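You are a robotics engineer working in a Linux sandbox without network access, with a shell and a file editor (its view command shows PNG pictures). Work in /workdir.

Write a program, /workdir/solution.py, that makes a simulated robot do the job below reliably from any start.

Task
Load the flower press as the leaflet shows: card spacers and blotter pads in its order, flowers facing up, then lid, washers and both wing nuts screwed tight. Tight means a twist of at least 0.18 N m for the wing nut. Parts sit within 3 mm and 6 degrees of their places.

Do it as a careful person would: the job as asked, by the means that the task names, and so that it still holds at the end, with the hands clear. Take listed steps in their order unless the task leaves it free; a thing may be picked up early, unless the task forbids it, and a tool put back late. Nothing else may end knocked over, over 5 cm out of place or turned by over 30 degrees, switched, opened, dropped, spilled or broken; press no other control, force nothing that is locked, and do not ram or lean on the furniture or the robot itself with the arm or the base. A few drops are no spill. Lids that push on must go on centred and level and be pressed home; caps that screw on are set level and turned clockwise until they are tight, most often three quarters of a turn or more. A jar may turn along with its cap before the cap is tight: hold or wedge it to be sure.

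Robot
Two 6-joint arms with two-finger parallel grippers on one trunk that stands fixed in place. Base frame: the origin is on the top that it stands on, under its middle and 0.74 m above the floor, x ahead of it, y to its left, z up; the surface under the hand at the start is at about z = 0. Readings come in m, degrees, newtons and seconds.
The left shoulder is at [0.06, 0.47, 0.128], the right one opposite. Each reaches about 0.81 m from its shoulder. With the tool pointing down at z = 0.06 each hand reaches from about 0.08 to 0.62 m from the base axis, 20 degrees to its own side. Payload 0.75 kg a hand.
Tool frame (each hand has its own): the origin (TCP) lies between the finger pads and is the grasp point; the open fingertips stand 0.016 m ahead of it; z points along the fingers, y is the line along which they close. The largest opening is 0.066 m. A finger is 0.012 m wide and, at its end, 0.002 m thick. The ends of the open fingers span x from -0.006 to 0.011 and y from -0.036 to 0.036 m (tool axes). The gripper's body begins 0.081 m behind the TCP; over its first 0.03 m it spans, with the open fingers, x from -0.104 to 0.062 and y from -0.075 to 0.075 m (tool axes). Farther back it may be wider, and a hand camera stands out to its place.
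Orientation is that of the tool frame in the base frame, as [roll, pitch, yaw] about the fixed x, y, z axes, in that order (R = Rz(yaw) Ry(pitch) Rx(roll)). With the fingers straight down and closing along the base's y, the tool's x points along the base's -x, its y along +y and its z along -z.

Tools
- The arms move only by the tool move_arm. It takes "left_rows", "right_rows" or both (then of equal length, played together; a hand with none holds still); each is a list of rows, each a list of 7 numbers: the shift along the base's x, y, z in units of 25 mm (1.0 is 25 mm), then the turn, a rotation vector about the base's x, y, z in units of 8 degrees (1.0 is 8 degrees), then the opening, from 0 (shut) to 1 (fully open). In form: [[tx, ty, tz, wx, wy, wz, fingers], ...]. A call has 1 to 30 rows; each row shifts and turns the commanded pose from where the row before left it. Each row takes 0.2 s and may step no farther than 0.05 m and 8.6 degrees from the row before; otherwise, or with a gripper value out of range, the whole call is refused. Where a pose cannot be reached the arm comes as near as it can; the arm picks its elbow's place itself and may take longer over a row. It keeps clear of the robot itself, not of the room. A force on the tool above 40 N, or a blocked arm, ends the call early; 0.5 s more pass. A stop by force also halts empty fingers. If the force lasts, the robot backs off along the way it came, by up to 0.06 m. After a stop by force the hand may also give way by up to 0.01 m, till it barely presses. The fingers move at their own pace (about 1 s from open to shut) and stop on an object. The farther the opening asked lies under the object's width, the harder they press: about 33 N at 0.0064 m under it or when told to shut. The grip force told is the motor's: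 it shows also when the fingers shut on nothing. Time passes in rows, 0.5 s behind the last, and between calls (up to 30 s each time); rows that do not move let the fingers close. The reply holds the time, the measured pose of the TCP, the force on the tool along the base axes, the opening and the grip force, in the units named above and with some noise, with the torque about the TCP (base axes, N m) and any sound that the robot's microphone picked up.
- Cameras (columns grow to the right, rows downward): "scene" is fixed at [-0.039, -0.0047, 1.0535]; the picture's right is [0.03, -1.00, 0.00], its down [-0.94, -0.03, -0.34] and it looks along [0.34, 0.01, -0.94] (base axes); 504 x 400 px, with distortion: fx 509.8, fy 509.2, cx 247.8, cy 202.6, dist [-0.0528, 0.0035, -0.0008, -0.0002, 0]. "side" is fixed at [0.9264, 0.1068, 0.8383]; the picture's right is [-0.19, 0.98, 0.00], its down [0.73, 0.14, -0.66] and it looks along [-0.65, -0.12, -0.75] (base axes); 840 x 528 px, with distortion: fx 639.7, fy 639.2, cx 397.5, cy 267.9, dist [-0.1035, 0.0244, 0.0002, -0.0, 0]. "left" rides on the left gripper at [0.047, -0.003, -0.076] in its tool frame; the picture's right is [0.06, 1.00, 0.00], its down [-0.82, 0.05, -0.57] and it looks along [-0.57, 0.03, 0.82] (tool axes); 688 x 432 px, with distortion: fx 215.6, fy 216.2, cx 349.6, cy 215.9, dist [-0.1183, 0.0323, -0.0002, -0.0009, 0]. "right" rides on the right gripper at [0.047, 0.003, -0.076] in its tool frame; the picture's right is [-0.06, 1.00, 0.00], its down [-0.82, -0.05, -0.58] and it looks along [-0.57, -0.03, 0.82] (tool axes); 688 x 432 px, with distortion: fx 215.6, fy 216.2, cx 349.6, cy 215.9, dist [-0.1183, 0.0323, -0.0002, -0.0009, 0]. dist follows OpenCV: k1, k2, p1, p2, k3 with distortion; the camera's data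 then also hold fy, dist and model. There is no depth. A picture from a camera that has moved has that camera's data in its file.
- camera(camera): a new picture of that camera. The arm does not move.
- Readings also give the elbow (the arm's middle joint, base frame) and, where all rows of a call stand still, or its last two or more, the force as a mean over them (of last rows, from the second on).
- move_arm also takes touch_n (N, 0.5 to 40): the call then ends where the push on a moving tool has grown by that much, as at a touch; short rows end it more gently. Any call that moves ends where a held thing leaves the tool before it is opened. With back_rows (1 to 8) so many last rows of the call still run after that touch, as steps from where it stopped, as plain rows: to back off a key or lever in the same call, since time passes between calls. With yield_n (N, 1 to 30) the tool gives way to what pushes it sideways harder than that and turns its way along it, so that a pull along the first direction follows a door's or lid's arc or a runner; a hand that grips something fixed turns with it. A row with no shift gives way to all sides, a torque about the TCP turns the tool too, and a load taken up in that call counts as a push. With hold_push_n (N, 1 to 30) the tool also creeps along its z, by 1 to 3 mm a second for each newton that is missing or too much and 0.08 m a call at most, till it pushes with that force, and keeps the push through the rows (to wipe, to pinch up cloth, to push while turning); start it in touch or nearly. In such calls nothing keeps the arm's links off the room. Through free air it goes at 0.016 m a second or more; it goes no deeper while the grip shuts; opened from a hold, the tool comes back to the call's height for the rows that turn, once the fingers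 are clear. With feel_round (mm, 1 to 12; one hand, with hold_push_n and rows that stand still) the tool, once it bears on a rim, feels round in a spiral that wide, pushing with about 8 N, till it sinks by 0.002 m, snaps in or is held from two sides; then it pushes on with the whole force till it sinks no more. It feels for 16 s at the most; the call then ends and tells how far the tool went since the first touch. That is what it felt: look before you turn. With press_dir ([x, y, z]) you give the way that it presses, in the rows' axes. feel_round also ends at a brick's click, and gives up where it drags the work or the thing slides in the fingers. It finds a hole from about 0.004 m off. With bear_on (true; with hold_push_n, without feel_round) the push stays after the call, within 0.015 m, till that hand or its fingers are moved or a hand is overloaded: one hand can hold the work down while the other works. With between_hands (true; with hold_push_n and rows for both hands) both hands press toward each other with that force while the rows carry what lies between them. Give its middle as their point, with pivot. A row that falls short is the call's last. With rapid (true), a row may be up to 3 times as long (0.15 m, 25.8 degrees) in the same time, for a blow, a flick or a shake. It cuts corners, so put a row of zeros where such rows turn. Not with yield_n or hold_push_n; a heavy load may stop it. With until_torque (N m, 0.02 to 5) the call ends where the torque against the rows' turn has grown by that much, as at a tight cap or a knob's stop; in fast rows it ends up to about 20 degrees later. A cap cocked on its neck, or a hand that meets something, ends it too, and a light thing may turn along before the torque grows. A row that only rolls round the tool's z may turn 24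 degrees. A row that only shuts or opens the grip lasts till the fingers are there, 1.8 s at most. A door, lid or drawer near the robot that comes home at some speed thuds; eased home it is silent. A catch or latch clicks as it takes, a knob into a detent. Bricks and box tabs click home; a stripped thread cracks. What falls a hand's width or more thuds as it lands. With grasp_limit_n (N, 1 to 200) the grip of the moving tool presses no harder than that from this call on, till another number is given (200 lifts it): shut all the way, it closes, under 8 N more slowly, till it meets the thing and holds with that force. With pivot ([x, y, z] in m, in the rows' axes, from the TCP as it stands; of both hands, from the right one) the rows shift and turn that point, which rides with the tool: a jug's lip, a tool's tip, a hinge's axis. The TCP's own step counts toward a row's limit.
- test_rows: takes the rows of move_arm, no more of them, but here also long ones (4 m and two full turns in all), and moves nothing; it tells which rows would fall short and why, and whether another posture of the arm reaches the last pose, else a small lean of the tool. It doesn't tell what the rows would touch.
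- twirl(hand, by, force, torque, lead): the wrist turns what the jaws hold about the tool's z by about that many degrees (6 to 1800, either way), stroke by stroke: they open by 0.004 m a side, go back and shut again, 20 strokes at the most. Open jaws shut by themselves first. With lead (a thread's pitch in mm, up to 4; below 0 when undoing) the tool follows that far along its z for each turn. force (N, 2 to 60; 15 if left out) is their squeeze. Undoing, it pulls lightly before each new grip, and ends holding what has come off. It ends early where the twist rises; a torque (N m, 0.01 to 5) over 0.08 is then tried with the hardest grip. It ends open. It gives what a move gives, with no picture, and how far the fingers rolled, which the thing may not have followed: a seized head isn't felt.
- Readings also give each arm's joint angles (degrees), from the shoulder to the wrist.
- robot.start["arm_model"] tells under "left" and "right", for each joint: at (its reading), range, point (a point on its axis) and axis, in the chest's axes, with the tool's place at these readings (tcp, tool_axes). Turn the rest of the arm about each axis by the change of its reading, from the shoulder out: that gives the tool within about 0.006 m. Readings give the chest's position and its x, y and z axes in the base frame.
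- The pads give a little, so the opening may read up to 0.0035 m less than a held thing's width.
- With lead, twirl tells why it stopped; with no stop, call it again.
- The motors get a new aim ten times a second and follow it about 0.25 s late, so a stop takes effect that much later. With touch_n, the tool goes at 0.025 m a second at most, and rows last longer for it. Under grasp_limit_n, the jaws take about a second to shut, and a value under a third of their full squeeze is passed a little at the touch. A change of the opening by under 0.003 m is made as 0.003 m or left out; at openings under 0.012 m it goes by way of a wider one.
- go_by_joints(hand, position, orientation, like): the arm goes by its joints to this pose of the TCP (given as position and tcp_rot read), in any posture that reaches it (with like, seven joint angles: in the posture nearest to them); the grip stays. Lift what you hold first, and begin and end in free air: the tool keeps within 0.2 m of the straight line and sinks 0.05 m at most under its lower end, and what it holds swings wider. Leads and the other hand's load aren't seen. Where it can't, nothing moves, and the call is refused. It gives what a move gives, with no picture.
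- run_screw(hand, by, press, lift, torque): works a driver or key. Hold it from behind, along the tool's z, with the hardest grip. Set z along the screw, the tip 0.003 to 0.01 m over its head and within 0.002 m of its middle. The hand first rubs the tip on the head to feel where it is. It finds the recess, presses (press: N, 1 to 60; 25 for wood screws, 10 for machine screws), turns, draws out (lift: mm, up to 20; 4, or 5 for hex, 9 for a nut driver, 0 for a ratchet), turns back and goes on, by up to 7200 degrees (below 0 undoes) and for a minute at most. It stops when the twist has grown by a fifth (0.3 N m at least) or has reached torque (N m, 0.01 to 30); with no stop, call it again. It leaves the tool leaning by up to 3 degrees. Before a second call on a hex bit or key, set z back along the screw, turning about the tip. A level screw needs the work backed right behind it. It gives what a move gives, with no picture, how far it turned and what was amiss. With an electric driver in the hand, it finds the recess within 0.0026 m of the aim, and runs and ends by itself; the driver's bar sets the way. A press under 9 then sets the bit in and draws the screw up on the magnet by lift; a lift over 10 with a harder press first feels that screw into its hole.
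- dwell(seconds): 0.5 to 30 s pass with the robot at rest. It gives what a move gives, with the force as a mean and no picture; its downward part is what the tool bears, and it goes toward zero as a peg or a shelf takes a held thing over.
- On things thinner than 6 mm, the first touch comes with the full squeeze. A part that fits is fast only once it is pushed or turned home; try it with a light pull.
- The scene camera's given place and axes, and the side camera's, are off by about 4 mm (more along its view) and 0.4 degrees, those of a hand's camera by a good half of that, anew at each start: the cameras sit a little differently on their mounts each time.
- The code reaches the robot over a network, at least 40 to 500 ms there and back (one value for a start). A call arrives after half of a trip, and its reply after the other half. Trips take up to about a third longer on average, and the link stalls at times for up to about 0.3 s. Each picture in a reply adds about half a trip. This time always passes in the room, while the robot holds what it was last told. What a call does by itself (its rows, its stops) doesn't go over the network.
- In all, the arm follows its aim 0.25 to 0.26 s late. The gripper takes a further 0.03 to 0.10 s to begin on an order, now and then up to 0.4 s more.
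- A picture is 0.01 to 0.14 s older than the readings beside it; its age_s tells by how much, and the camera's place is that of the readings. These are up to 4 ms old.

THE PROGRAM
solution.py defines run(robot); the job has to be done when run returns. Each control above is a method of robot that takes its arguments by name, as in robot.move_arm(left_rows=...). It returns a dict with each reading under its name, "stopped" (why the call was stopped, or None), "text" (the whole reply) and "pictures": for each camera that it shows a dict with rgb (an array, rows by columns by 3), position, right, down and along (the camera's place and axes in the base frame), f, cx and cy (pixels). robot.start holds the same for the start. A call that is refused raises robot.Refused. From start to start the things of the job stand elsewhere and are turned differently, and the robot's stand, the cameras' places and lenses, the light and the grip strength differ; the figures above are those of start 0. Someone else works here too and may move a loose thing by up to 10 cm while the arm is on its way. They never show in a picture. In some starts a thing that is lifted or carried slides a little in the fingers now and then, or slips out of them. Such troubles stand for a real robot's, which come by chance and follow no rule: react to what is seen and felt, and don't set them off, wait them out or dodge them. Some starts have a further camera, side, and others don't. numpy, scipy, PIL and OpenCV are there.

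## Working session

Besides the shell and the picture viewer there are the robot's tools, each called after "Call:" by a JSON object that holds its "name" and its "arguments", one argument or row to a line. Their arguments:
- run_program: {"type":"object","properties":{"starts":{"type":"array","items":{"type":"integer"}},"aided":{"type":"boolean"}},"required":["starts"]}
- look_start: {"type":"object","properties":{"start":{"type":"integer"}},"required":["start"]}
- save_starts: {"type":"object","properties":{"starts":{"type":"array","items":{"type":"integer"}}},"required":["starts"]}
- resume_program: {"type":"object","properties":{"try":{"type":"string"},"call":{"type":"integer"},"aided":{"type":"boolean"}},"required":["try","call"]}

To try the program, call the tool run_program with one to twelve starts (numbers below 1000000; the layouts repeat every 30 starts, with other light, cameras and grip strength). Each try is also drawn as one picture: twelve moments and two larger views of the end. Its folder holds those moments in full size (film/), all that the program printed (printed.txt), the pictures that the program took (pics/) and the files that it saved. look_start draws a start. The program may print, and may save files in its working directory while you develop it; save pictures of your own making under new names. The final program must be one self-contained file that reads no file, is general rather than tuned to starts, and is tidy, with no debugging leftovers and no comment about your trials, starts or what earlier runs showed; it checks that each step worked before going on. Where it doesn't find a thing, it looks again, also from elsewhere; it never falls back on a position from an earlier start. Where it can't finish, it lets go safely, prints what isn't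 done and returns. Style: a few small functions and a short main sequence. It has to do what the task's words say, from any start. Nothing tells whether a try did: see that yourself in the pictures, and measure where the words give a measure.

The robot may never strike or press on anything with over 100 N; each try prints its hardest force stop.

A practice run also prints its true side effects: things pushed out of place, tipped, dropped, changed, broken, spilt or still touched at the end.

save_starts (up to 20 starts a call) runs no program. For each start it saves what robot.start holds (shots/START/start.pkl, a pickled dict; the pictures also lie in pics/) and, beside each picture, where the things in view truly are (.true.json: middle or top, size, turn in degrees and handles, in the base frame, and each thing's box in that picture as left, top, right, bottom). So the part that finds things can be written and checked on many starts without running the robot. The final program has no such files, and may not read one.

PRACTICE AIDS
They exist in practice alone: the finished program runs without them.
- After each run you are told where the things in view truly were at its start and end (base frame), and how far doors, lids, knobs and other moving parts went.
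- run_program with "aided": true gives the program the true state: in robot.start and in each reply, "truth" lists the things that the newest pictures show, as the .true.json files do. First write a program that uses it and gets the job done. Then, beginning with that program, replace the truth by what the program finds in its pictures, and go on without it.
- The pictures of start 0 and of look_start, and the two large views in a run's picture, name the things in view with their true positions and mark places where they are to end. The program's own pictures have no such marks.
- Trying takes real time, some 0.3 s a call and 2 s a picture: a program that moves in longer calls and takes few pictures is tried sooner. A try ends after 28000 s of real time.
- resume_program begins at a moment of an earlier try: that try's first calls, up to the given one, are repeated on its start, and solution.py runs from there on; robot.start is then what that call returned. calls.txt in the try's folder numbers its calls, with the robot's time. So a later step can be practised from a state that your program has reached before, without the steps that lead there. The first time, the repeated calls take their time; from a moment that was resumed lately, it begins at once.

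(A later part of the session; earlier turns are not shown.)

Call:
{"name": "run_program", "arguments": {
  "starts": [52033,52034,52035,52036,52037,52038,52039,52040,52041,52042,52043,52044]
}}

```text
start 52033: the program ran to its end; ended at 1366 s after 789 calls; force stops 0; side effects: none; picture: runs/040_start52033/film.png
truly, at the start (base frame, m): card spacer middle [0.342, 0.235, 0.022], turned -90.0 degrees; blotter pad middle [0.419, -0.345, 0.022], turned -90.0 degrees; card spacer middle [0.265, -0.345, 0.022], turned -90.0 degrees; blotter pad middle [0.265, 0.235, 0.022], turned -90.0 degrees; card spacer middle [0.496, 0.235, 0.022], turned -90.0 degrees; blotter pad middle [0.42, -0.055, 0.022], turned -90.0 degrees; card spacer middle [0.342, -0.345, 0.022], turned -90.0 degrees; blotter pad middle [0.419, 0.235, 0.022], turned -90.0 degrees; card spacer middle [0.496, -0.345, 0.022], turned -90.0 degrees; press lid middle [0.498, -0.055, 0.025], turned -90.0 degrees; nylon washer middle [0.41, 0.092, 0.022], turned -90.0 degrees; nylon washer middle [0.41, -0.202, 0.022], turned -90.0 degrees; wing nut middle [0.21, -0.222, 0.005], turned -90.0 degrees; wing nut middle [0.248, -0.055, 0.017], turned -167.0 degrees; press base middle [0.33, -0.055, 0.049], turned -90.0 degrees; flower press board middle [0.38, -0.055, 0.01], turned -90.0 degrees
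truly, at the end (base frame, m): card spacer middle [0.331, -0.055, 0.06], turned -90.0 degrees; blotter pad middle [0.331, -0.054, 0.032], turned -91.0 degrees; card spacer middle [0.33, -0.054, 0.036], turned -91.0 degrees; blotter pad middle [0.329, -0.055, 0.04], turned -91.0 degrees; card spacer middle [0.33, -0.056, 0.044], turned -91.0 degrees; blotter pad middle [0.329, -0.054, 0.048], turned -91.0 degrees; card spacer middle [0.331, -0.054, 0.052], turned -91.0 degrees; blotter pad middle [0.329, -0.056, 0.056], turned -91.0 degrees; card spacer middle [0.331, -0.055, 0.028], turned -91.0 degrees; press lid middle [0.329, -0.055, 0.067], turned -90.0 degrees; nylon washer middle [0.33, 0.016, 0.074], turned -89.0 degrees; nylon washer middle [0.329, -0.124, 0.074], turned -90.0 degrees; wing nut middle [0.33, -0.124, 0.085], turned 54.0 degrees; wing nut middle [0.331, 0.016, 0.085], turned 129.0 degrees; press base middle [0.33, -0.054, 0.049], turned -91.0 degrees; flower press board middle [0.38, -0.055, 0.01], turned -90.0 degrees
Setback: the card spacer does not go over the studs.
The left wing nut is tight at about 0.39 N m.
Setback: the stud is not to be hit.
The right wing nut is tight at about 0.43 N m.
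The press is loaded and screwed tight.

start 52034: the program ran to its end; ended at 1342 s after 678 calls; force stops 0; side effects: none; picture: runs/040_start52034/film.png
truly, at the start (base frame, m): card spacer middle [0.292, 0.335, 0.022], turned -90.0 degrees; blotter pad middle [0.369, -0.245, 0.022], turned -90.0 degrees; card spacer middle [0.215, -0.245, 0.022], turned -90.0 degrees; blotter pad middle [0.215, 0.335, 0.022], turned -90.0 degrees; card spacer middle [0.446, 0.335, 0.022], turned -90.0 degrees; blotter pad middle [0.37, 0.045, 0.022], turned -90.0 degrees; card spacer middle [0.292, -0.245, 0.022], turned -90.0 degrees; blotter pad middle [0.369, 0.335, 0.022], turned -90.0 degrees; card spacer middle [0.446, -0.245, 0.022], turned -90.0 degrees; press lid middle [0.448, 0.045, 0.025], turned -90.0 degrees; nylon washer middle [0.36, 0.192, 0.022], turned -90.0 degrees; nylon washer middle [0.36, -0.102, 0.022], turned -90.0 degrees; wing nut middle [0.217, -0.033, 0.017], turned -66.0 degrees; wing nut middle [0.278, 0.164, 0.017], turned 77.0 degrees; press base middle [0.28, 0.045, 0.049], turned -90.0 degrees; flower press board middle [0.33, 0.045, 0.01], turned -90.0 degrees
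truly, at the end (base frame, m): card spacer middle [0.281, 0.045, 0.044], turned -91.0 degrees; blotter pad middle [0.281, 0.047, 0.032], turned -90.0 degrees; card spacer middle [0.281, 0.046, 0.06], turned -90.0 degrees; blotter pad middle [0.28, 0.045, 0.04], turned -91.0 degrees; card spacer middle [0.28, 0.045, 0.052], turned -91.0 degrees; blotter pad middle [0.279, 0.045, 0.048], turned -91.0 degrees; card spacer middle [0.28, 0.047, 0.036], turned -91.0 degrees; blotter pad middle [0.279, 0.045, 0.056], turned -91.0 degrees; card spacer middle [0.279, 0.047, 0.028], turned -90.0 degrees; press lid middle [0.281, 0.047, 0.067], turned -91.0 degrees; nylon washer middle [0.28, 0.115, 0.074], turned -90.0 degrees; nylon washer middle [0.28, -0.024, 0.074], turned -91.0 degrees; wing nut middle [0.279, -0.024, 0.085], turned -111.0 degrees; wing nut middle [0.281, 0.116, 0.085], turned -52.0 degrees; press base middle [0.28, 0.046, 0.049], turned -91.0 degrees; flower press board middle [0.33, 0.045, 0.01], turned -90.0 degrees
The right wing nut is tight at about 0.36 N m.
The left wing nut is tight at about 0.37 N m.
The press is loaded and screwed tight.

start 52035: the program ran to its end; ended at 1201 s after 724 calls; force stops 0; side effects: none; picture: runs/040_start52035/film.png
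truly, at the start (base frame, m): card spacer middle [0.342, 0.235, 0.022], turned -90.0 degrees; blotter pad middle [0.419, -0.345, 0.022], turned -90.0 degrees; card spacer middle [0.265, -0.345, 0.022], turned -90.0 degrees; blotter pad middle [0.265, 0.235, 0.022], turned -90.0 degrees; card spacer middle [0.496, 0.235, 0.022], turned -90.0 degrees; blotter pad middle [0.42, -0.055, 0.022], turned -90.0 degrees; card spacer middle [0.342, -0.345, 0.022], turned -90.0 degrees; blotter pad middle [0.419, 0.235, 0.022], turned -90.0 degrees; card spacer middle [0.496, -0.345, 0.022], turned -90.0 degrees; press lid middle [0.498, -0.055, 0.025], turned -90.0 degrees; nylon washer middle [0.41, 0.092, 0.022], turned -90.0 degrees; nylon washer middle [0.41, -0.202, 0.022], turned -90.0 degrees; wing nut middle [0.219, -0.136, 0.01], turned 33.0 degrees; wing nut middle [0.172, 0.105, 0.006], turned 138.0 degrees; press base middle [0.33, -0.055, 0.049], turned -90.0 degrees; flower press board middle [0.38, -0.055, 0.01], turned -90.0 degrees
truly, at the end (base frame, m): card spacer middle [0.329, -0.055, 0.06], turned -90.0 degrees; blotter pad middle [0.331, -0.053, 0.032], turned -91.0 degrees; card spacer middle [0.331, -0.054, 0.028], turned -91.0 degrees; blotter pad middle [0.33, -0.055, 0.04], turned -90.0 degrees; card spacer middle [0.33, -0.054, 0.044], turned -90.0 degrees; blotter pad middle [0.331, -0.054, 0.048], turned -90.0 degrees; card spacer middle [0.329, -0.053, 0.036], turned -91.0 degrees; blotter pad middle [0.329, -0.054, 0.056], turned -90.0 degrees; card spacer middle [0.33, -0.054, 0.052], turned -90.0 degrees; press lid middle [0.329, -0.055, 0.067], turned -90.0 degrees; nylon washer middle [0.33, 0.015, 0.074], turned -89.0 degrees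; nylon washer middle [0.33, -0.124, 0.074], turned -89.0 degrees; wing nut middle [0.329, -0.124, 0.085], turned -130.0 degrees; wing nut middle [0.331, 0.016, 0.085], turned 130.0 degrees; press base middle [0.33, -0.054, 0.049], turned -91.0 degrees; flower press board middle [0.38, -0.055, 0.01], turned -90.0 degrees
The left wing nut is tight at about 0.32 N m.
The right wing nut is tight at about 0.40 N m.
The press is loaded and screwed tight.

start 52036: the program ran to its end; ended at 1083 s after 646 calls; force stops 0; side effects: none; picture: runs/040_start52036/film.png
truly, at the start (base frame, m): card spacer middle [0.292, 0.335, 0.022], turned -90.0 degrees; blotter pad middle [0.369, -0.245, 0.022], turned -90.0 degrees; card spacer middle [0.215, -0.245, 0.022], turned -90.0 degrees; blotter pad middle [0.215, 0.335, 0.022], turned -90.0 degrees; card spacer middle [0.446, 0.335, 0.022], turned -90.0 degrees; blotter pad middle [0.37, 0.045, 0.022], turned -90.0 degrees; card spacer middle [0.292, -0.245, 0.022], turned -90.0 degrees; blotter pad middle [0.369, 0.335, 0.022], turned -90.0 degrees; card spacer middle [0.446, -0.245, 0.022], turned -90.0 degrees; press lid middle [0.448, 0.045, 0.025], turned -90.0 degrees; nylon washer middle [0.36, 0.192, 0.022], turned -90.0 degrees; nylon washer middle [0.36, -0.102, 0.022], turned -90.0 degrees; wing nut middle [0.221, 0.174, 0.017], turned 119.0 degrees; wing nut middle [0.152, 0.1, 0.006], turned 2.0 degrees; press base middle [0.28, 0.045, 0.049], turned -90.0 degrees; flower press board middle [0.33, 0.045, 0.01], turned -90.0 degrees
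truly, at the end (base frame, m): card spacer middle [0.279, 0.045, 0.052], turned -90.0 degrees; blotter pad middle [0.281, 0.045, 0.032], turned -91.0 degrees; card spacer middle [0.281, 0.046, 0.028], turned -90.0 degrees; blotter pad middle [0.28, 0.045, 0.04], turned -90.0 degrees; card spacer middle [0.279, 0.045, 0.044], turned -90.0 degrees; blotter pad middle [0.281, 0.045, 0.048], turned -90.0 degrees; card spacer middle [0.28, 0.046, 0.036], turned -90.0 degrees; blotter pad middle [0.28, 0.045, 0.056], turned -90.0 degrees; card spacer middle [0.279, 0.046, 0.06], turned -91.0 degrees; press lid middle [0.28, 0.045, 0.067], turned -90.0 degrees; nylon washer middle [0.28, 0.115, 0.074], turned -91.0 degrees; nylon washer middle [0.279, -0.025, 0.074], turned -91.0 degrees; wing nut middle [0.279, -0.024, 0.085], turned 83.0 degrees; wing nut middle [0.281, 0.116, 0.085], turned -52.0 degrees; press base middle [0.28, 0.046, 0.049], turned -91.0 degrees; flower press board middle [0.33, 0.045, 0.01], turned -90.0 degrees
The right wing nut is tight at about 0.34 N m.
The left wing nut is tight at about 0.39 N m.
The press is loaded and screwed tight.

start 52037: the program ran to its end; ended at 1186 s after 662 calls; force stops 0; side effects: none; picture: runs/040_start52037/film.png
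truly, at the start (base frame, m): card spacer middle [0.292, 0.235, 0.022], turned -90.0 degrees; blotter pad middle [0.369, -0.345, 0.022], turned -90.0 degrees; card spacer middle [0.215, -0.345, 0.022], turned -90.0 degrees; blotter pad middle [0.215, 0.235, 0.022], turned -90.0 degrees; card spacer middle [0.446, 0.235, 0.022], turned -90.0 degrees; blotter pad middle [0.37, -0.055, 0.022], turned -90.0 degrees; card spacer middle [0.292, -0.345, 0.022], turned -90.0 degrees; blotter pad middle [0.369, 0.235, 0.022], turned -90.0 degrees; card spacer middle [0.446, -0.345, 0.022], turned -90.0 degrees; press lid middle [0.448, -0.055, 0.025], turned -90.0 degrees; nylon washer middle [0.36, 0.092, 0.022], turned -90.0 degrees; nylon washer middle [0.36, -0.202, 0.022], turned -90.0 degrees; wing nut middle [0.147, 0.051, 0.006], turned -172.0 degrees; wing nut middle [0.133, -0.228, 0.006], turned -138.0 degrees; press base middle [0.28, -0.055, 0.049], turned -90.0 degrees; flower press board middle [0.33, -0.055, 0.01], turned -90.0 degrees
truly, at the end (base frame, m): card spacer middle [0.281, -0.056, 0.044], turned -91.0 degrees; blotter pad middle [0.281, -0.057, 0.032], turned -91.0 degrees; card spacer middle [0.28, -0.055, 0.052], turned -91.0 degrees; blotter pad middle [0.28, -0.056, 0.04], turned -91.0 degrees; card spacer middle [0.28, -0.057, 0.06], turned -91.0 degrees; blotter pad middle [0.281, -0.057, 0.048], turned -91.0 degrees; card spacer middle [0.281, -0.055, 0.036], turned -91.0 degrees; blotter pad middle [0.281, -0.056, 0.056], turned -91.0 degrees; card spacer middle [0.28, -0.057, 0.028], turned -91.0 degrees; press lid middle [0.28, -0.054, 0.067], turned -91.0 degrees; nylon washer middle [0.281, 0.014, 0.074], turned -92.0 degrees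; nylon washer middle [0.28, -0.125, 0.074], turned -89.0 degrees; wing nut middle [0.281, 0.015, 0.085], turned 135.0 degrees; wing nut middle [0.279, -0.125, 0.085], turned -106.0 degrees; press base middle [0.28, -0.055, 0.049], turned -91.0 degrees; flower press board middle [0.33, -0.055, 0.01], turned -90.0 degrees
Setback: there is no room to grasp the card spacer.
The left wing nut is tight at about 0.32 N m.
The right wing nut is tight at about 0.33 N m.
The press is loaded and screwed tight.

start 52038: the program ran to its end; ended at 1074 s after 651 calls; force stops 0; side effects: none; picture: runs/040_start52038/film.png
truly, at the start (base frame, m): card spacer middle [0.342, 0.235, 0.022], turned -90.0 degrees; blotter pad middle [0.419, -0.345, 0.022], turned -90.0 degrees; card spacer middle [0.265, -0.345, 0.022], turned -90.0 degrees; blotter pad middle [0.265, 0.235, 0.022], turned -90.0 degrees; card spacer middle [0.496, 0.235, 0.022], turned -90.0 degrees; blotter pad middle [0.42, -0.055, 0.022], turned -90.0 degrees; card spacer middle [0.342, -0.345, 0.022], turned -90.0 degrees; blotter pad middle [0.419, 0.235, 0.022], turned -90.0 degrees; card spacer middle [0.496, -0.345, 0.022], turned -90.0 degrees; press lid middle [0.498, -0.055, 0.025], turned -90.0 degrees; nylon washer middle [0.41, 0.092, 0.022], turned -90.0 degrees; nylon washer middle [0.41, -0.202, 0.022], turned -90.0 degrees; wing nut middle [0.19, -0.016, 0.006], turned 52.0 degrees; wing nut middle [0.189, -0.194, 0.006], turned -96.0 degrees; press base middle [0.33, -0.055, 0.049], turned -90.0 degrees; flower press board middle [0.38, -0.055, 0.01], turned -90.0 degrees
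truly, at the end (base frame, m): card spacer middle [0.331, -0.056, 0.044], turned -91.0 degrees; blotter pad middle [0.331, -0.055, 0.032], turned -90.0 degrees; card spacer middle [0.33, -0.055, 0.052], turned -91.0 degrees; blotter pad middle [0.331, -0.056, 0.04], turned -91.0 degrees; card spacer middle [0.331, -0.057, 0.06], turned -91.0 degrees; blotter pad middle [0.33, -0.055, 0.048], turned -91.0 degrees; card spacer middle [0.33, -0.055, 0.036], turned -90.0 degrees; blotter pad middle [0.331, -0.057, 0.056], turned -91.0 degrees; card spacer middle [0.332, -0.055, 0.028], turned -91.0 degrees; press lid middle [0.331, -0.057, 0.067], turned -91.0 degrees; nylon washer middle [0.331, 0.014, 0.074], turned -84.0 degrees; nylon washer middle [0.329, -0.125, 0.074], turned -84.0 degrees; wing nut middle [0.331, 0.014, 0.085], turned -37.0 degrees; wing nut middle [0.329, -0.126, 0.085], turned -106.0 degrees; press base middle [0.33, -0.056, 0.049], turned -91.0 degrees; flower press board middle [0.38, -0.055, 0.01], turned -90.0 degrees
Setback: stopped in row 5 (right hand): the held thing left the tool.
The left wing nut is tight at about 0.32 N m.
The right wing nut is tight at about 0.30 N m.
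The press is loaded and screwed tight.

start 52039: the program ran to its end; ended at 1096 s after 631 calls; force stops 0; side effects: none; picture: runs/040_start52039/film.png
truly, at the start (base frame, m): card spacer middle [0.342, 0.235, 0.022], turned -90.0 degrees; blotter pad middle [0.419, -0.345, 0.022], turned -90.0 degrees; card spacer middle [0.265, -0.345, 0.022], turned -90.0 degrees; blotter pad middle [0.265, 0.235, 0.022], turned -90.0 degrees; card spacer middle [0.496, 0.235, 0.022], turned -90.0 degrees; blotter pad middle [0.42, -0.055, 0.022], turned -90.0 degrees; card spacer middle [0.342, -0.345, 0.022], turned -90.0 degrees; blotter pad middle [0.419, 0.235, 0.022], turned -90.0 degrees; card spacer middle [0.496, -0.345, 0.022], turned -90.0 degrees; press lid middle [0.498, -0.055, 0.025], turned -90.0 degrees; nylon washer middle [0.41, 0.092, 0.022], turned -90.0 degrees; nylon washer middle [0.41, -0.202, 0.022], turned -90.0 degrees; wing nut middle [0.186, 0.021, 0.006], turned 1.0 degrees; wing nut middle [0.175, -0.277, 0.006], turned -128.0 degrees; press base middle [0.33, -0.055, 0.049], turned -90.0 degrees; flower press board middle [0.38, -0.055, 0.01], turned -90.0 degrees
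truly, at the end (base frame, m): card spacer middle [0.329, -0.056, 0.06], turned -91.0 degrees; blotter pad middle [0.331, -0.053, 0.032], turned -91.0 degrees; card spacer middle [0.331, -0.054, 0.028], turned -91.0 degrees; blotter pad middle [0.331, -0.054, 0.04], turned -91.0 degrees; card spacer middle [0.331, -0.054, 0.044], turned -91.0 degrees; blotter pad middle [0.33, -0.054, 0.048], turned -91.0 degrees; card spacer middle [0.33, -0.053, 0.036], turned -91.0 degrees; blotter pad middle [0.33, -0.055, 0.056], turned -91.0 degrees; card spacer middle [0.33, -0.054, 0.052], turned -91.0 degrees; press lid middle [0.331, -0.055, 0.067], turned -91.0 degrees; nylon washer middle [0.331, 0.016, 0.074], turned -83.0 degrees; nylon washer middle [0.329, -0.124, 0.074], turned -98.0 degrees; wing nut middle [0.331, 0.016, 0.085], turned 131.0 degrees; wing nut middle [0.329, -0.124, 0.085], turned -124.0 degrees; press base middle [0.33, -0.054, 0.049], turned -91.0 degrees; flower press board middle [0.38, -0.055, 0.01], turned -90.0 degrees
The left wing nut is tight at about 0.40 N m.
The right wing nut is tight at about 0.38 N m.
The press is loaded and screwed tight.

start 52040: the program ran to its end; ended at 1235 s after 641 calls; force stops 0; side effects: none; picture: runs/040_start52040/film.png
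truly, at the start (base frame, m): card spacer middle [0.342, 0.335, 0.022], turned -90.0 degrees; blotter pad middle [0.419, -0.245, 0.022], turned -90.0 degrees; card spacer middle [0.265, -0.245, 0.022], turned -90.0 degrees; blotter pad middle [0.265, 0.335, 0.022], turned -90.0 degrees; card spacer middle [0.496, 0.335, 0.022], turned -90.0 degrees; blotter pad middle [0.42, 0.045, 0.022], turned -90.0 degrees; card spacer middle [0.342, -0.245, 0.022], turned -90.0 degrees; blotter pad middle [0.419, 0.335, 0.022], turned -90.0 degrees; card spacer middle [0.496, -0.245, 0.022], turned -90.0 degrees; press lid middle [0.498, 0.045, 0.025], turned -90.0 degrees; nylon washer middle [0.41, 0.192, 0.022], turned -90.0 degrees; nylon washer middle [0.41, -0.102, 0.022], turned -90.0 degrees; wing nut middle [0.207, 0.298, 0.005], turned 144.0 degrees; wing nut middle [0.251, -0.129, 0.017], turned -104.0 degrees; press base middle [0.33, 0.045, 0.049], turned -90.0 degrees; flower press board middle [0.38, 0.045, 0.01], turned -90.0 degrees
truly, at the end (base frame, m): card spacer middle [0.329, 0.045, 0.052], turned -91.0 degrees; blotter pad middle [0.331, 0.046, 0.032], turned -91.0 degrees; card spacer middle [0.331, 0.046, 0.028], turned -91.0 degrees; blotter pad middle [0.329, 0.045, 0.04], turned -91.0 degrees; card spacer middle [0.329, 0.045, 0.044], turned -91.0 degrees; blotter pad middle [0.329, 0.046, 0.048], turned -91.0 degrees; card spacer middle [0.332, 0.046, 0.036], turned -91.0 degrees; blotter pad middle [0.329, 0.045, 0.056], turned -91.0 degrees; card spacer middle [0.33, 0.046, 0.06], turned -91.0 degrees; press lid middle [0.33, 0.046, 0.067], turned -91.0 degrees; nylon washer middle [0.33, 0.115, 0.074], turned -94.0 degrees; nylon washer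 middle [0.329, -0.024, 0.074], turned -93.0 degrees; wing nut middle [0.331, 0.116, 0.085], turned -42.0 degrees; wing nut middle [0.329, -0.024, 0.085], turned -107.0 degrees; press base middle [0.33, 0.046, 0.049], turned -91.0 degrees; flower press board middle [0.38, 0.045, 0.01], turned -90.0 degrees
The right wing nut is tight at about 0.34 N m.
The left wing nut is tight at about 0.33 N m.
The press is loaded and screwed tight.

start 52041: the program ran to its end; ended at 1289 s after 690 calls; force stops 0; side effects: none; picture: runs/040_start52041/film.png
truly, at the start (base frame, m): card spacer middle [0.342, 0.285, 0.022], turned -90.0 degrees; blotter pad middle [0.419, -0.295, 0.022], turned -90.0 degrees; card spacer middle [0.265, -0.295, 0.022], turned -90.0 degrees; blotter pad middle [0.265, 0.285, 0.022], turned -90.0 degrees; card spacer middle [0.496, 0.285, 0.022], turned -90.0 degrees; blotter pad middle [0.42, -0.005, 0.022], turned -90.0 degrees; card spacer middle [0.342, -0.295, 0.022], turned -90.0 degrees; blotter pad middle [0.419, 0.285, 0.022], turned -90.0 degrees; card spacer middle [0.496, -0.295, 0.022], turned -90.0 degrees; press lid middle [0.498, -0.005, 0.025], turned -90.0 degrees; nylon washer middle [0.41, 0.142, 0.022], turned -90.0 degrees; nylon washer middle [0.41, -0.152, 0.022], turned -90.0 degrees; wing nut middle [0.218, 0.053, 0.009], turned 153.0 degrees; wing nut middle [0.29, 0.165, 0.017], turned 76.0 degrees; press base middle [0.33, -0.005, 0.049], turned -90.0 degrees; flower press board middle [0.38, -0.005, 0.01], turned -90.0 degrees
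truly, at the end (base frame, m): card spacer middle [0.331, -0.005, 0.044], turned -91.0 degrees; blotter pad middle [0.33, -0.003, 0.032], turned -91.0 degrees; card spacer middle [0.331, -0.003, 0.052], turned -91.0 degrees; blotter pad middle [0.331, -0.004, 0.04], turned -91.0 degrees; card spacer middle [0.331, -0.004, 0.06], turned -91.0 degrees; blotter pad middle [0.331, -0.003, 0.048], turned -91.0 degrees; card spacer middle [0.33, -0.005, 0.036], turned -91.0 degrees; blotter pad middle [0.331, -0.005, 0.056], turned -91.0 degrees; card spacer middle [0.33, -0.003, 0.028], turned -91.0 degrees; press lid middle [0.329, -0.004, 0.067], turned -91.0 degrees; nylon washer middle [0.331, 0.066, 0.074], turned -89.0 degrees; nylon washer middle [0.329, -0.074, 0.074], turned -92.0 degrees; wing nut middle [0.331, 0.065, 0.085], turned -37.0 degrees; wing nut middle [0.329, -0.075, 0.085], turned 72.0 degrees; press base middle [0.33, -0.005, 0.049], turned -91.0 degrees; flower press board middle [0.38, -0.005, 0.01], turned -90.0 degrees
The right wing nut is tight at about 0.38 N m.
The left wing nut is tight at about 0.32 N m.
The press is loaded and screwed tight.

start 52042: the program ran to its end; ended at 1301 s after 682 calls; force stops 0; side effects: none; picture: runs/040_start52042/film.png
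truly, at the start (base frame, m): card spacer middle [0.342, 0.235, 0.022], turned -90.0 degrees; blotter pad middle [0.419, -0.345, 0.022], turned -90.0 degrees; card spacer middle [0.265, -0.345, 0.022], turned -90.0 degrees; blotter pad middle [0.265, 0.235, 0.022], turned -90.0 degrees; card spacer middle [0.496, 0.235, 0.022], turned -90.0 degrees; blotter pad middle [0.42, -0.055, 0.022], turned -90.0 degrees; card spacer middle [0.342, -0.345, 0.022], turned -90.0 degrees; blotter pad middle [0.419, 0.235, 0.022], turned -90.0 degrees; card spacer middle [0.496, -0.345, 0.022], turned -90.0 degrees; press lid middle [0.498, -0.055, 0.025], turned -90.0 degrees; nylon washer middle [0.41, 0.092, 0.022], turned -90.0 degrees; nylon washer middle [0.41, -0.202, 0.022], turned -90.0 degrees; wing nut middle [0.198, 0.061, 0.006], turned 178.0 degrees; wing nut middle [0.207, -0.244, 0.006], turned -177.0 degrees; press base middle [0.33, -0.055, 0.049], turned -90.0 degrees; flower press board middle [0.38, -0.055, 0.01], turned -90.0 degrees
truly, at the end (base frame, m): card spacer middle [0.331, -0.054, 0.044], turned -90.0 degrees; blotter pad middle [0.33, -0.055, 0.032], turned -91.0 degrees; card spacer middle [0.329, -0.054, 0.052], turned -90.0 degrees; blotter pad middle [0.331, -0.055, 0.04], turned -91.0 degrees; card spacer middle [0.329, -0.056, 0.06], turned -91.0 degrees; blotter pad middle [0.329, -0.054, 0.048], turned -90.0 degrees; card spacer middle [0.33, -0.054, 0.036], turned -90.0 degrees; blotter pad middle [0.33, -0.056, 0.056], turned -91.0 degrees; card spacer middle [0.33, -0.054, 0.028], turned -91.0 degrees; press lid middle [0.33, -0.054, 0.067], turned -90.0 degrees; nylon washer middle [0.331, 0.015, 0.074], turned -84.0 degrees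; nylon washer middle [0.329, -0.125, 0.074], turned -93.0 degrees; wing nut middle [0.331, 0.015, 0.085], turned 140.0 degrees; wing nut middle [0.33, -0.125, 0.085], turned -117.0 degrees; press base middle [0.33, -0.055, 0.049], turned -91.0 degrees; flower press board middle [0.38, -0.055, 0.01], turned -90.0 degrees
The left wing nut is tight at about 0.34 N m.
The right wing nut is tight at about 0.40 N m.
The press is loaded and screwed tight.

start 52043: the program ran to its end; ended at 1343 s after 725 calls; force stops 0; side effects: none; picture: runs/040_start52043/film.png
truly, at the start (base frame, m): card spacer middle [0.342, 0.235, 0.022], turned -90.0 degrees; blotter pad middle [0.419, -0.345, 0.022], turned -90.0 degrees; card spacer middle [0.265, -0.345, 0.022], turned -90.0 degrees; blotter pad middle [0.265, 0.235, 0.022], turned -90.0 degrees; card spacer middle [0.496, 0.235, 0.022], turned -90.0 degrees; blotter pad middle [0.42, -0.055, 0.022], turned -90.0 degrees; card spacer middle [0.342, -0.345, 0.022], turned -90.0 degrees; blotter pad middle [0.419, 0.235, 0.022], turned -90.0 degrees; card spacer middle [0.496, -0.345, 0.022], turned -90.0 degrees; press lid middle [0.498, -0.055, 0.025], turned -90.0 degrees; nylon washer middle [0.41, 0.092, 0.022], turned -90.0 degrees; nylon washer middle [0.41, -0.202, 0.022], turned -90.0 degrees; wing nut middle [0.186, 0.18, 0.006], turned 38.0 degrees; wing nut middle [0.187, 0.008, 0.006], turned 102.0 degrees; press base middle [0.33, -0.055, 0.049], turned -90.0 degrees; flower press board middle [0.38, -0.055, 0.01], turned -90.0 degrees
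truly, at the end (base frame, m): card spacer middle [0.33, -0.053, 0.06], turned -90.0 degrees; blotter pad middle [0.33, -0.056, 0.032], turned -91.0 degrees; card spacer middle [0.33, -0.054, 0.052], turned -90.0 degrees; blotter pad middle [0.331, -0.055, 0.04], turned -91.0 degrees; card spacer middle [0.331, -0.056, 0.044], turned -90.0 degrees; blotter pad middle [0.33, -0.053, 0.048], turned -90.0 degrees; card spacer middle [0.331, -0.056, 0.028], turned -91.0 degrees; blotter pad middle [0.33, -0.053, 0.056], turned -90.0 degrees; card spacer middle [0.33, -0.055, 0.036], turned -91.0 degrees; press lid middle [0.33, -0.053, 0.067], turned -91.0 degrees; nylon washer middle [0.33, 0.016, 0.074], turned -86.0 degrees; nylon washer middle [0.33, -0.124, 0.074], turned -92.0 degrees; wing nut middle [0.331, 0.015, 0.085], turned -84.0 degrees; wing nut middle [0.329, -0.125, 0.085], turned -132.0 degrees; press base middle [0.33, -0.055, 0.049], turned -91.0 degrees; flower press board middle [0.38, -0.055, 0.01], turned -90.0 degrees
Setback: stopped in row 13 (right hand): the held thing left the tool.
Setback: there is no room to grasp the card spacer.
Setback: stopped in row 5 (right hand): the held thing left the tool.
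Setback: there is no room to grasp the card spacer.
The right wing nut is tight at about 0.36 N m.
The left wing nut is tight at about 0.35 N m.
The press is loaded and screwed tight.

start 52044: the program ran to its end; ended at 1102 s after 654 calls; force stops 0; side effects: none; picture: runs/040_start52044/film.png
truly, at the start (base frame, m): card spacer middle [0.342, 0.235, 0.022], turned -90.0 degrees; blotter pad middle [0.419, -0.345, 0.022], turned -90.0 degrees; card spacer middle [0.265, -0.345, 0.022], turned -90.0 degrees; blotter pad middle [0.265, 0.235, 0.022], turned -90.0 degrees; card spacer middle [0.496, 0.235, 0.022], turned -90.0 degrees; blotter pad middle [0.42, -0.055, 0.022], turned -90.0 degrees; card spacer middle [0.342, -0.345, 0.022], turned -90.0 degrees; blotter pad middle [0.419, 0.235, 0.022], turned -90.0 degrees; card spacer middle [0.496, -0.345, 0.022], turned -90.0 degrees; press lid middle [0.498, -0.055, 0.025], turned -90.0 degrees; nylon washer middle [0.41, 0.092, 0.022], turned -90.0 degrees; nylon washer middle [0.41, -0.202, 0.022], turned -90.0 degrees; wing nut middle [0.272, -0.175, 0.017], turned -121.0 degrees; wing nut middle [0.17, -0.358, 0.006], turned 136.0 degrees; press base middle [0.33, -0.055, 0.049], turned -90.0 degrees; flower press board middle [0.38, -0.055, 0.01], turned -90.0 degrees
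truly, at the end (base frame, m): card spacer middle [0.329, -0.055, 0.044], turned -90.0 degrees; blotter pad middle [0.33, -0.054, 0.032], turned -91.0 degrees; card spacer middle [0.33, -0.055, 0.052], turned -90.0 degrees; blotter pad middle [0.331, -0.055, 0.04], turned -90.0 degrees; card spacer middle [0.331, -0.055, 0.06], turned -90.0 degrees; blotter pad middle [0.331, -0.055, 0.048], turned -90.0 degrees; card spacer middle [0.331, -0.054, 0.036], turned -91.0 degrees; blotter pad middle [0.331, -0.055, 0.056], turned -91.0 degrees; card spacer middle [0.331, -0.054, 0.028], turned -91.0 degrees; press lid middle [0.33, -0.054, 0.067], turned -90.0 degrees; nylon washer middle [0.33, 0.015, 0.074], turned -93.0 degrees; nylon washer middle [0.33, -0.124, 0.074], turned -133.0 degrees; wing nut middle [0.331, 0.016, 0.085], turned 135.0 degrees; wing nut middle [0.329, -0.124, 0.085], turned -114.0 degrees; press base middle [0.33, -0.054, 0.049], turned -91.0 degrees; flower press board middle [0.38, -0.055, 0.01], turned -90.0 degrees
The left wing nut is tight at about 0.32 N m.
The right wing nut is tight at about 0.30 N m.
The press is loaded and screwed tight.
```

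```bash
cd /workdir && cmp solution.py final_v2.py && echo same && wc -l solution.py && ls runs | tail -14 && ls runs/040_start52043
```

```text
same
2089 solution.py
039_start528
039_start529
040_start52033
040_start52034
040_start52035
040_start52036
040_start52037
040_start52038
040_start52039
040_start52040
040_start52041
040_start52042
040_start52043
040_start52044
calls.txt
film
film.png
pics
printed.txt
solution.py
```

View /workdir/runs/040_start52043/film.png

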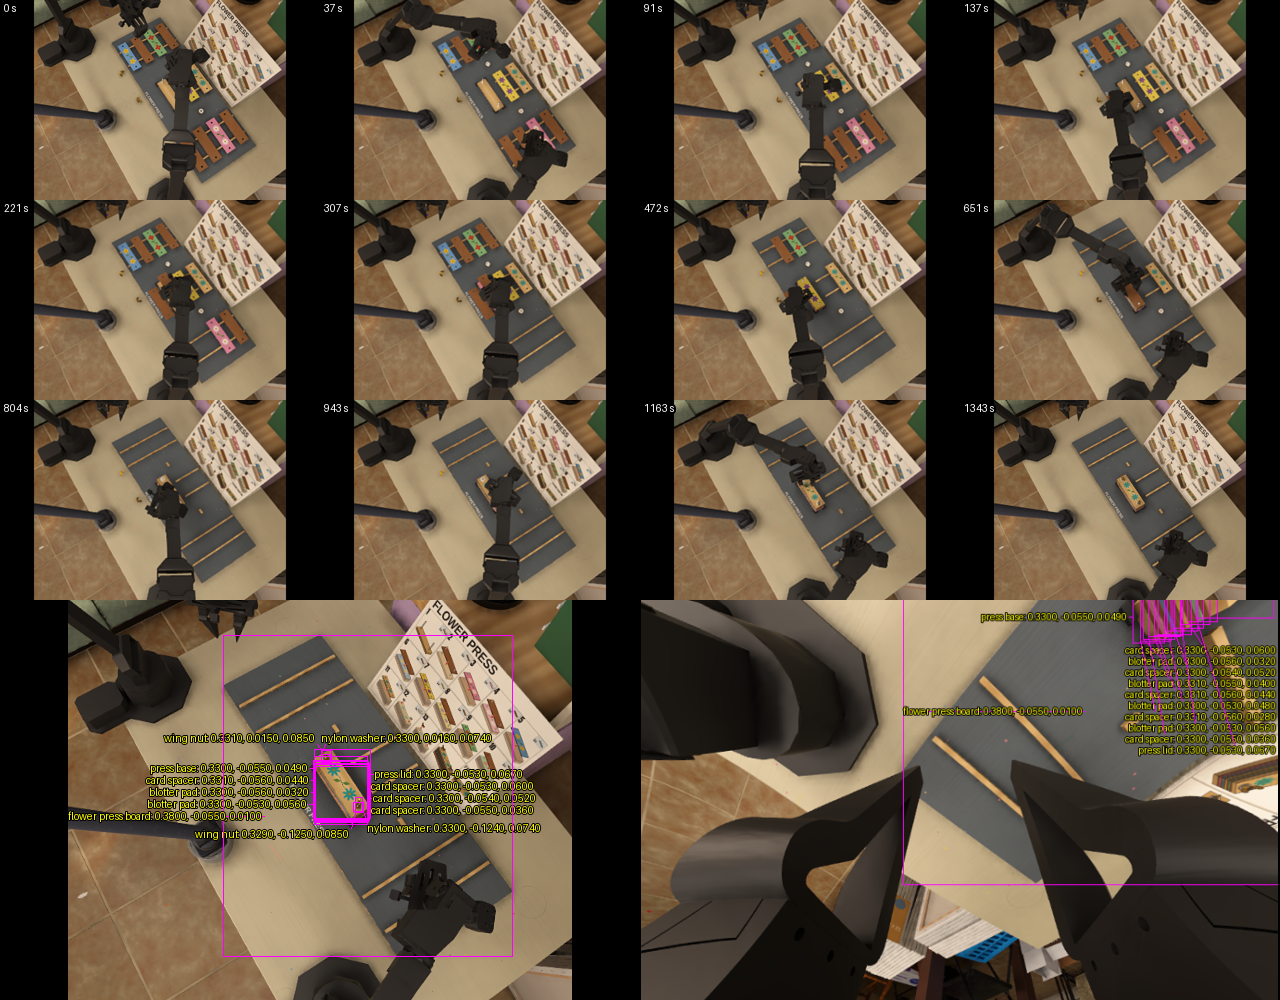

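```bash
cd /workdir && for s in 52033 52037 52038 52043; do echo "== $s"; cat runs/040_start$s/printed.txt; done; for d in runs/040_*; do cmp $d/solution.py solution.py; done; grep -n "open(\|truth\|imwrite\|pickle" solution.py
```

```text
== 52033
Setback: the card spacer does not go over the studs.
The left wing nut is tight at about 0.39 N m.
Setback: the stud is not to be hit.
The right wing nut is tight at about 0.43 N m.
The press is loaded and screwed tight.
== 52037
Setback: there is no room to grasp the card spacer.
The left wing nut is tight at about 0.32 N m.
The right wing nut is tight at about 0.33 N m.
The press is loaded and screwed tight.
== 52038
Setback: stopped in row 5 (right hand): the held thing left the tool.
The left wing nut is tight at about 0.32 N m.
The right wing nut is tight at about 0.30 N m.
The press is loaded and screwed tight.
== 52043
Setback: stopped in row 13 (right hand): the held thing left the tool.
Setback: there is no room to grasp the card spacer.
Setback: stopped in row 5 (right hand): the held thing left the tool.
Setback: there is no room to grasp the card spacer.
The right wing nut is tight at about 0.36 N m.
The left wing nut is tight at about 0.35 N m.
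The press is loaded and screwed tight.
```

View /workdir/runs/040_start52038/film.png

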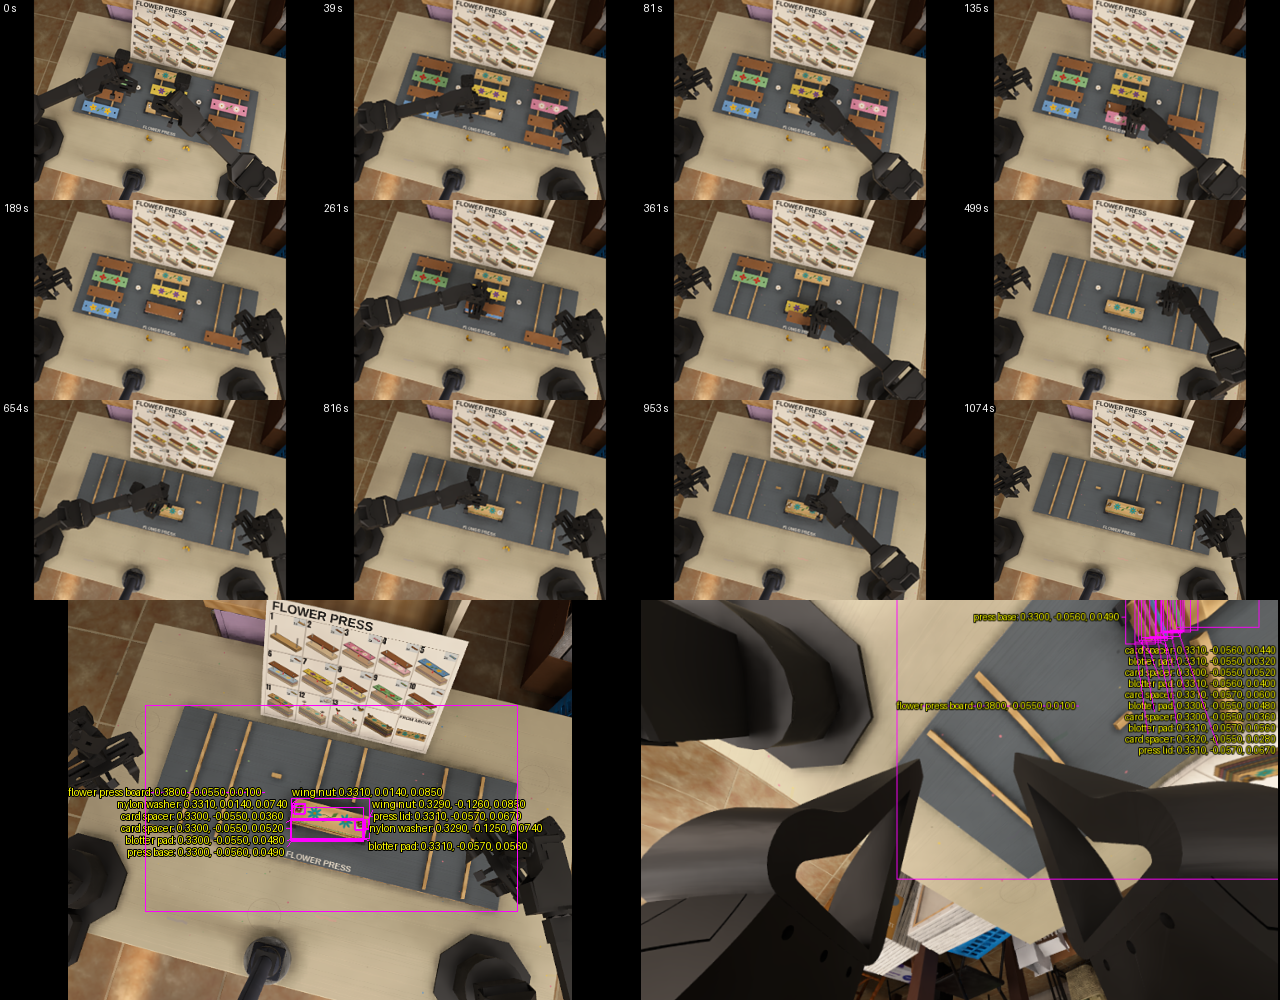

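View /workdir/runs/040_start52033/film.png

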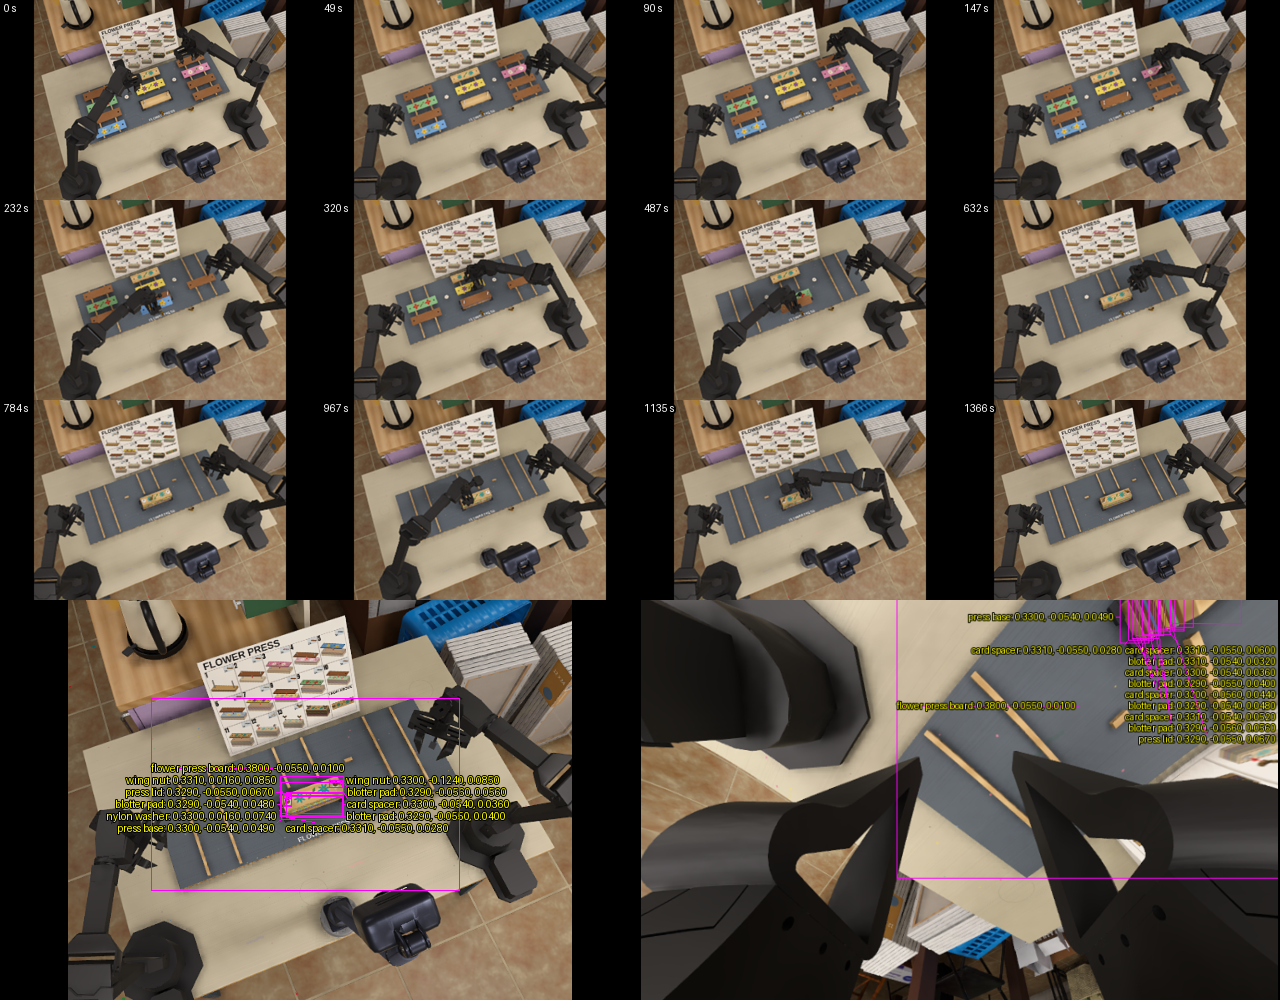

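View /workdir/runs/040_start52037/film.png

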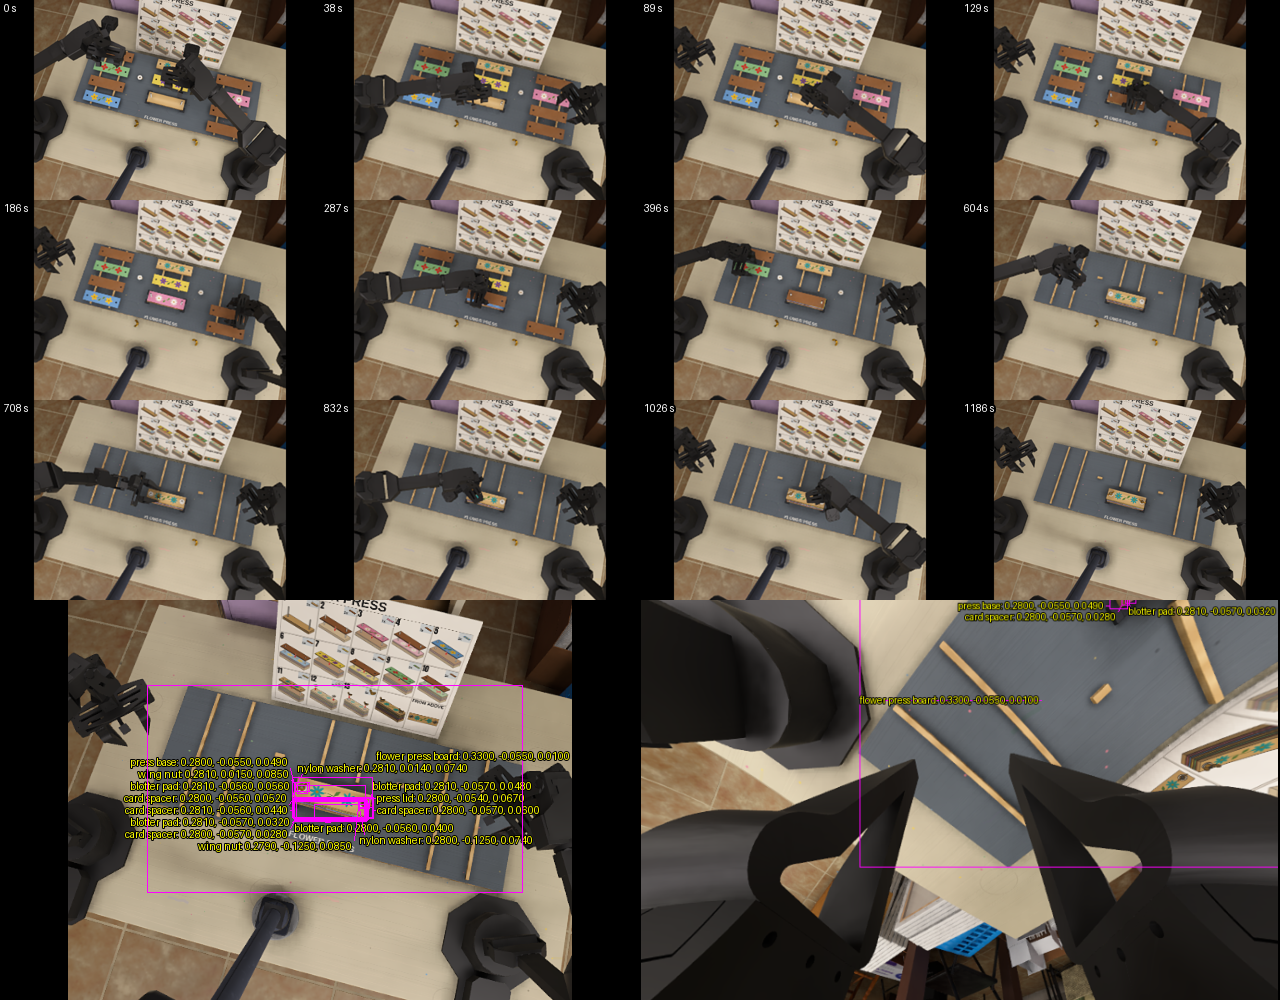

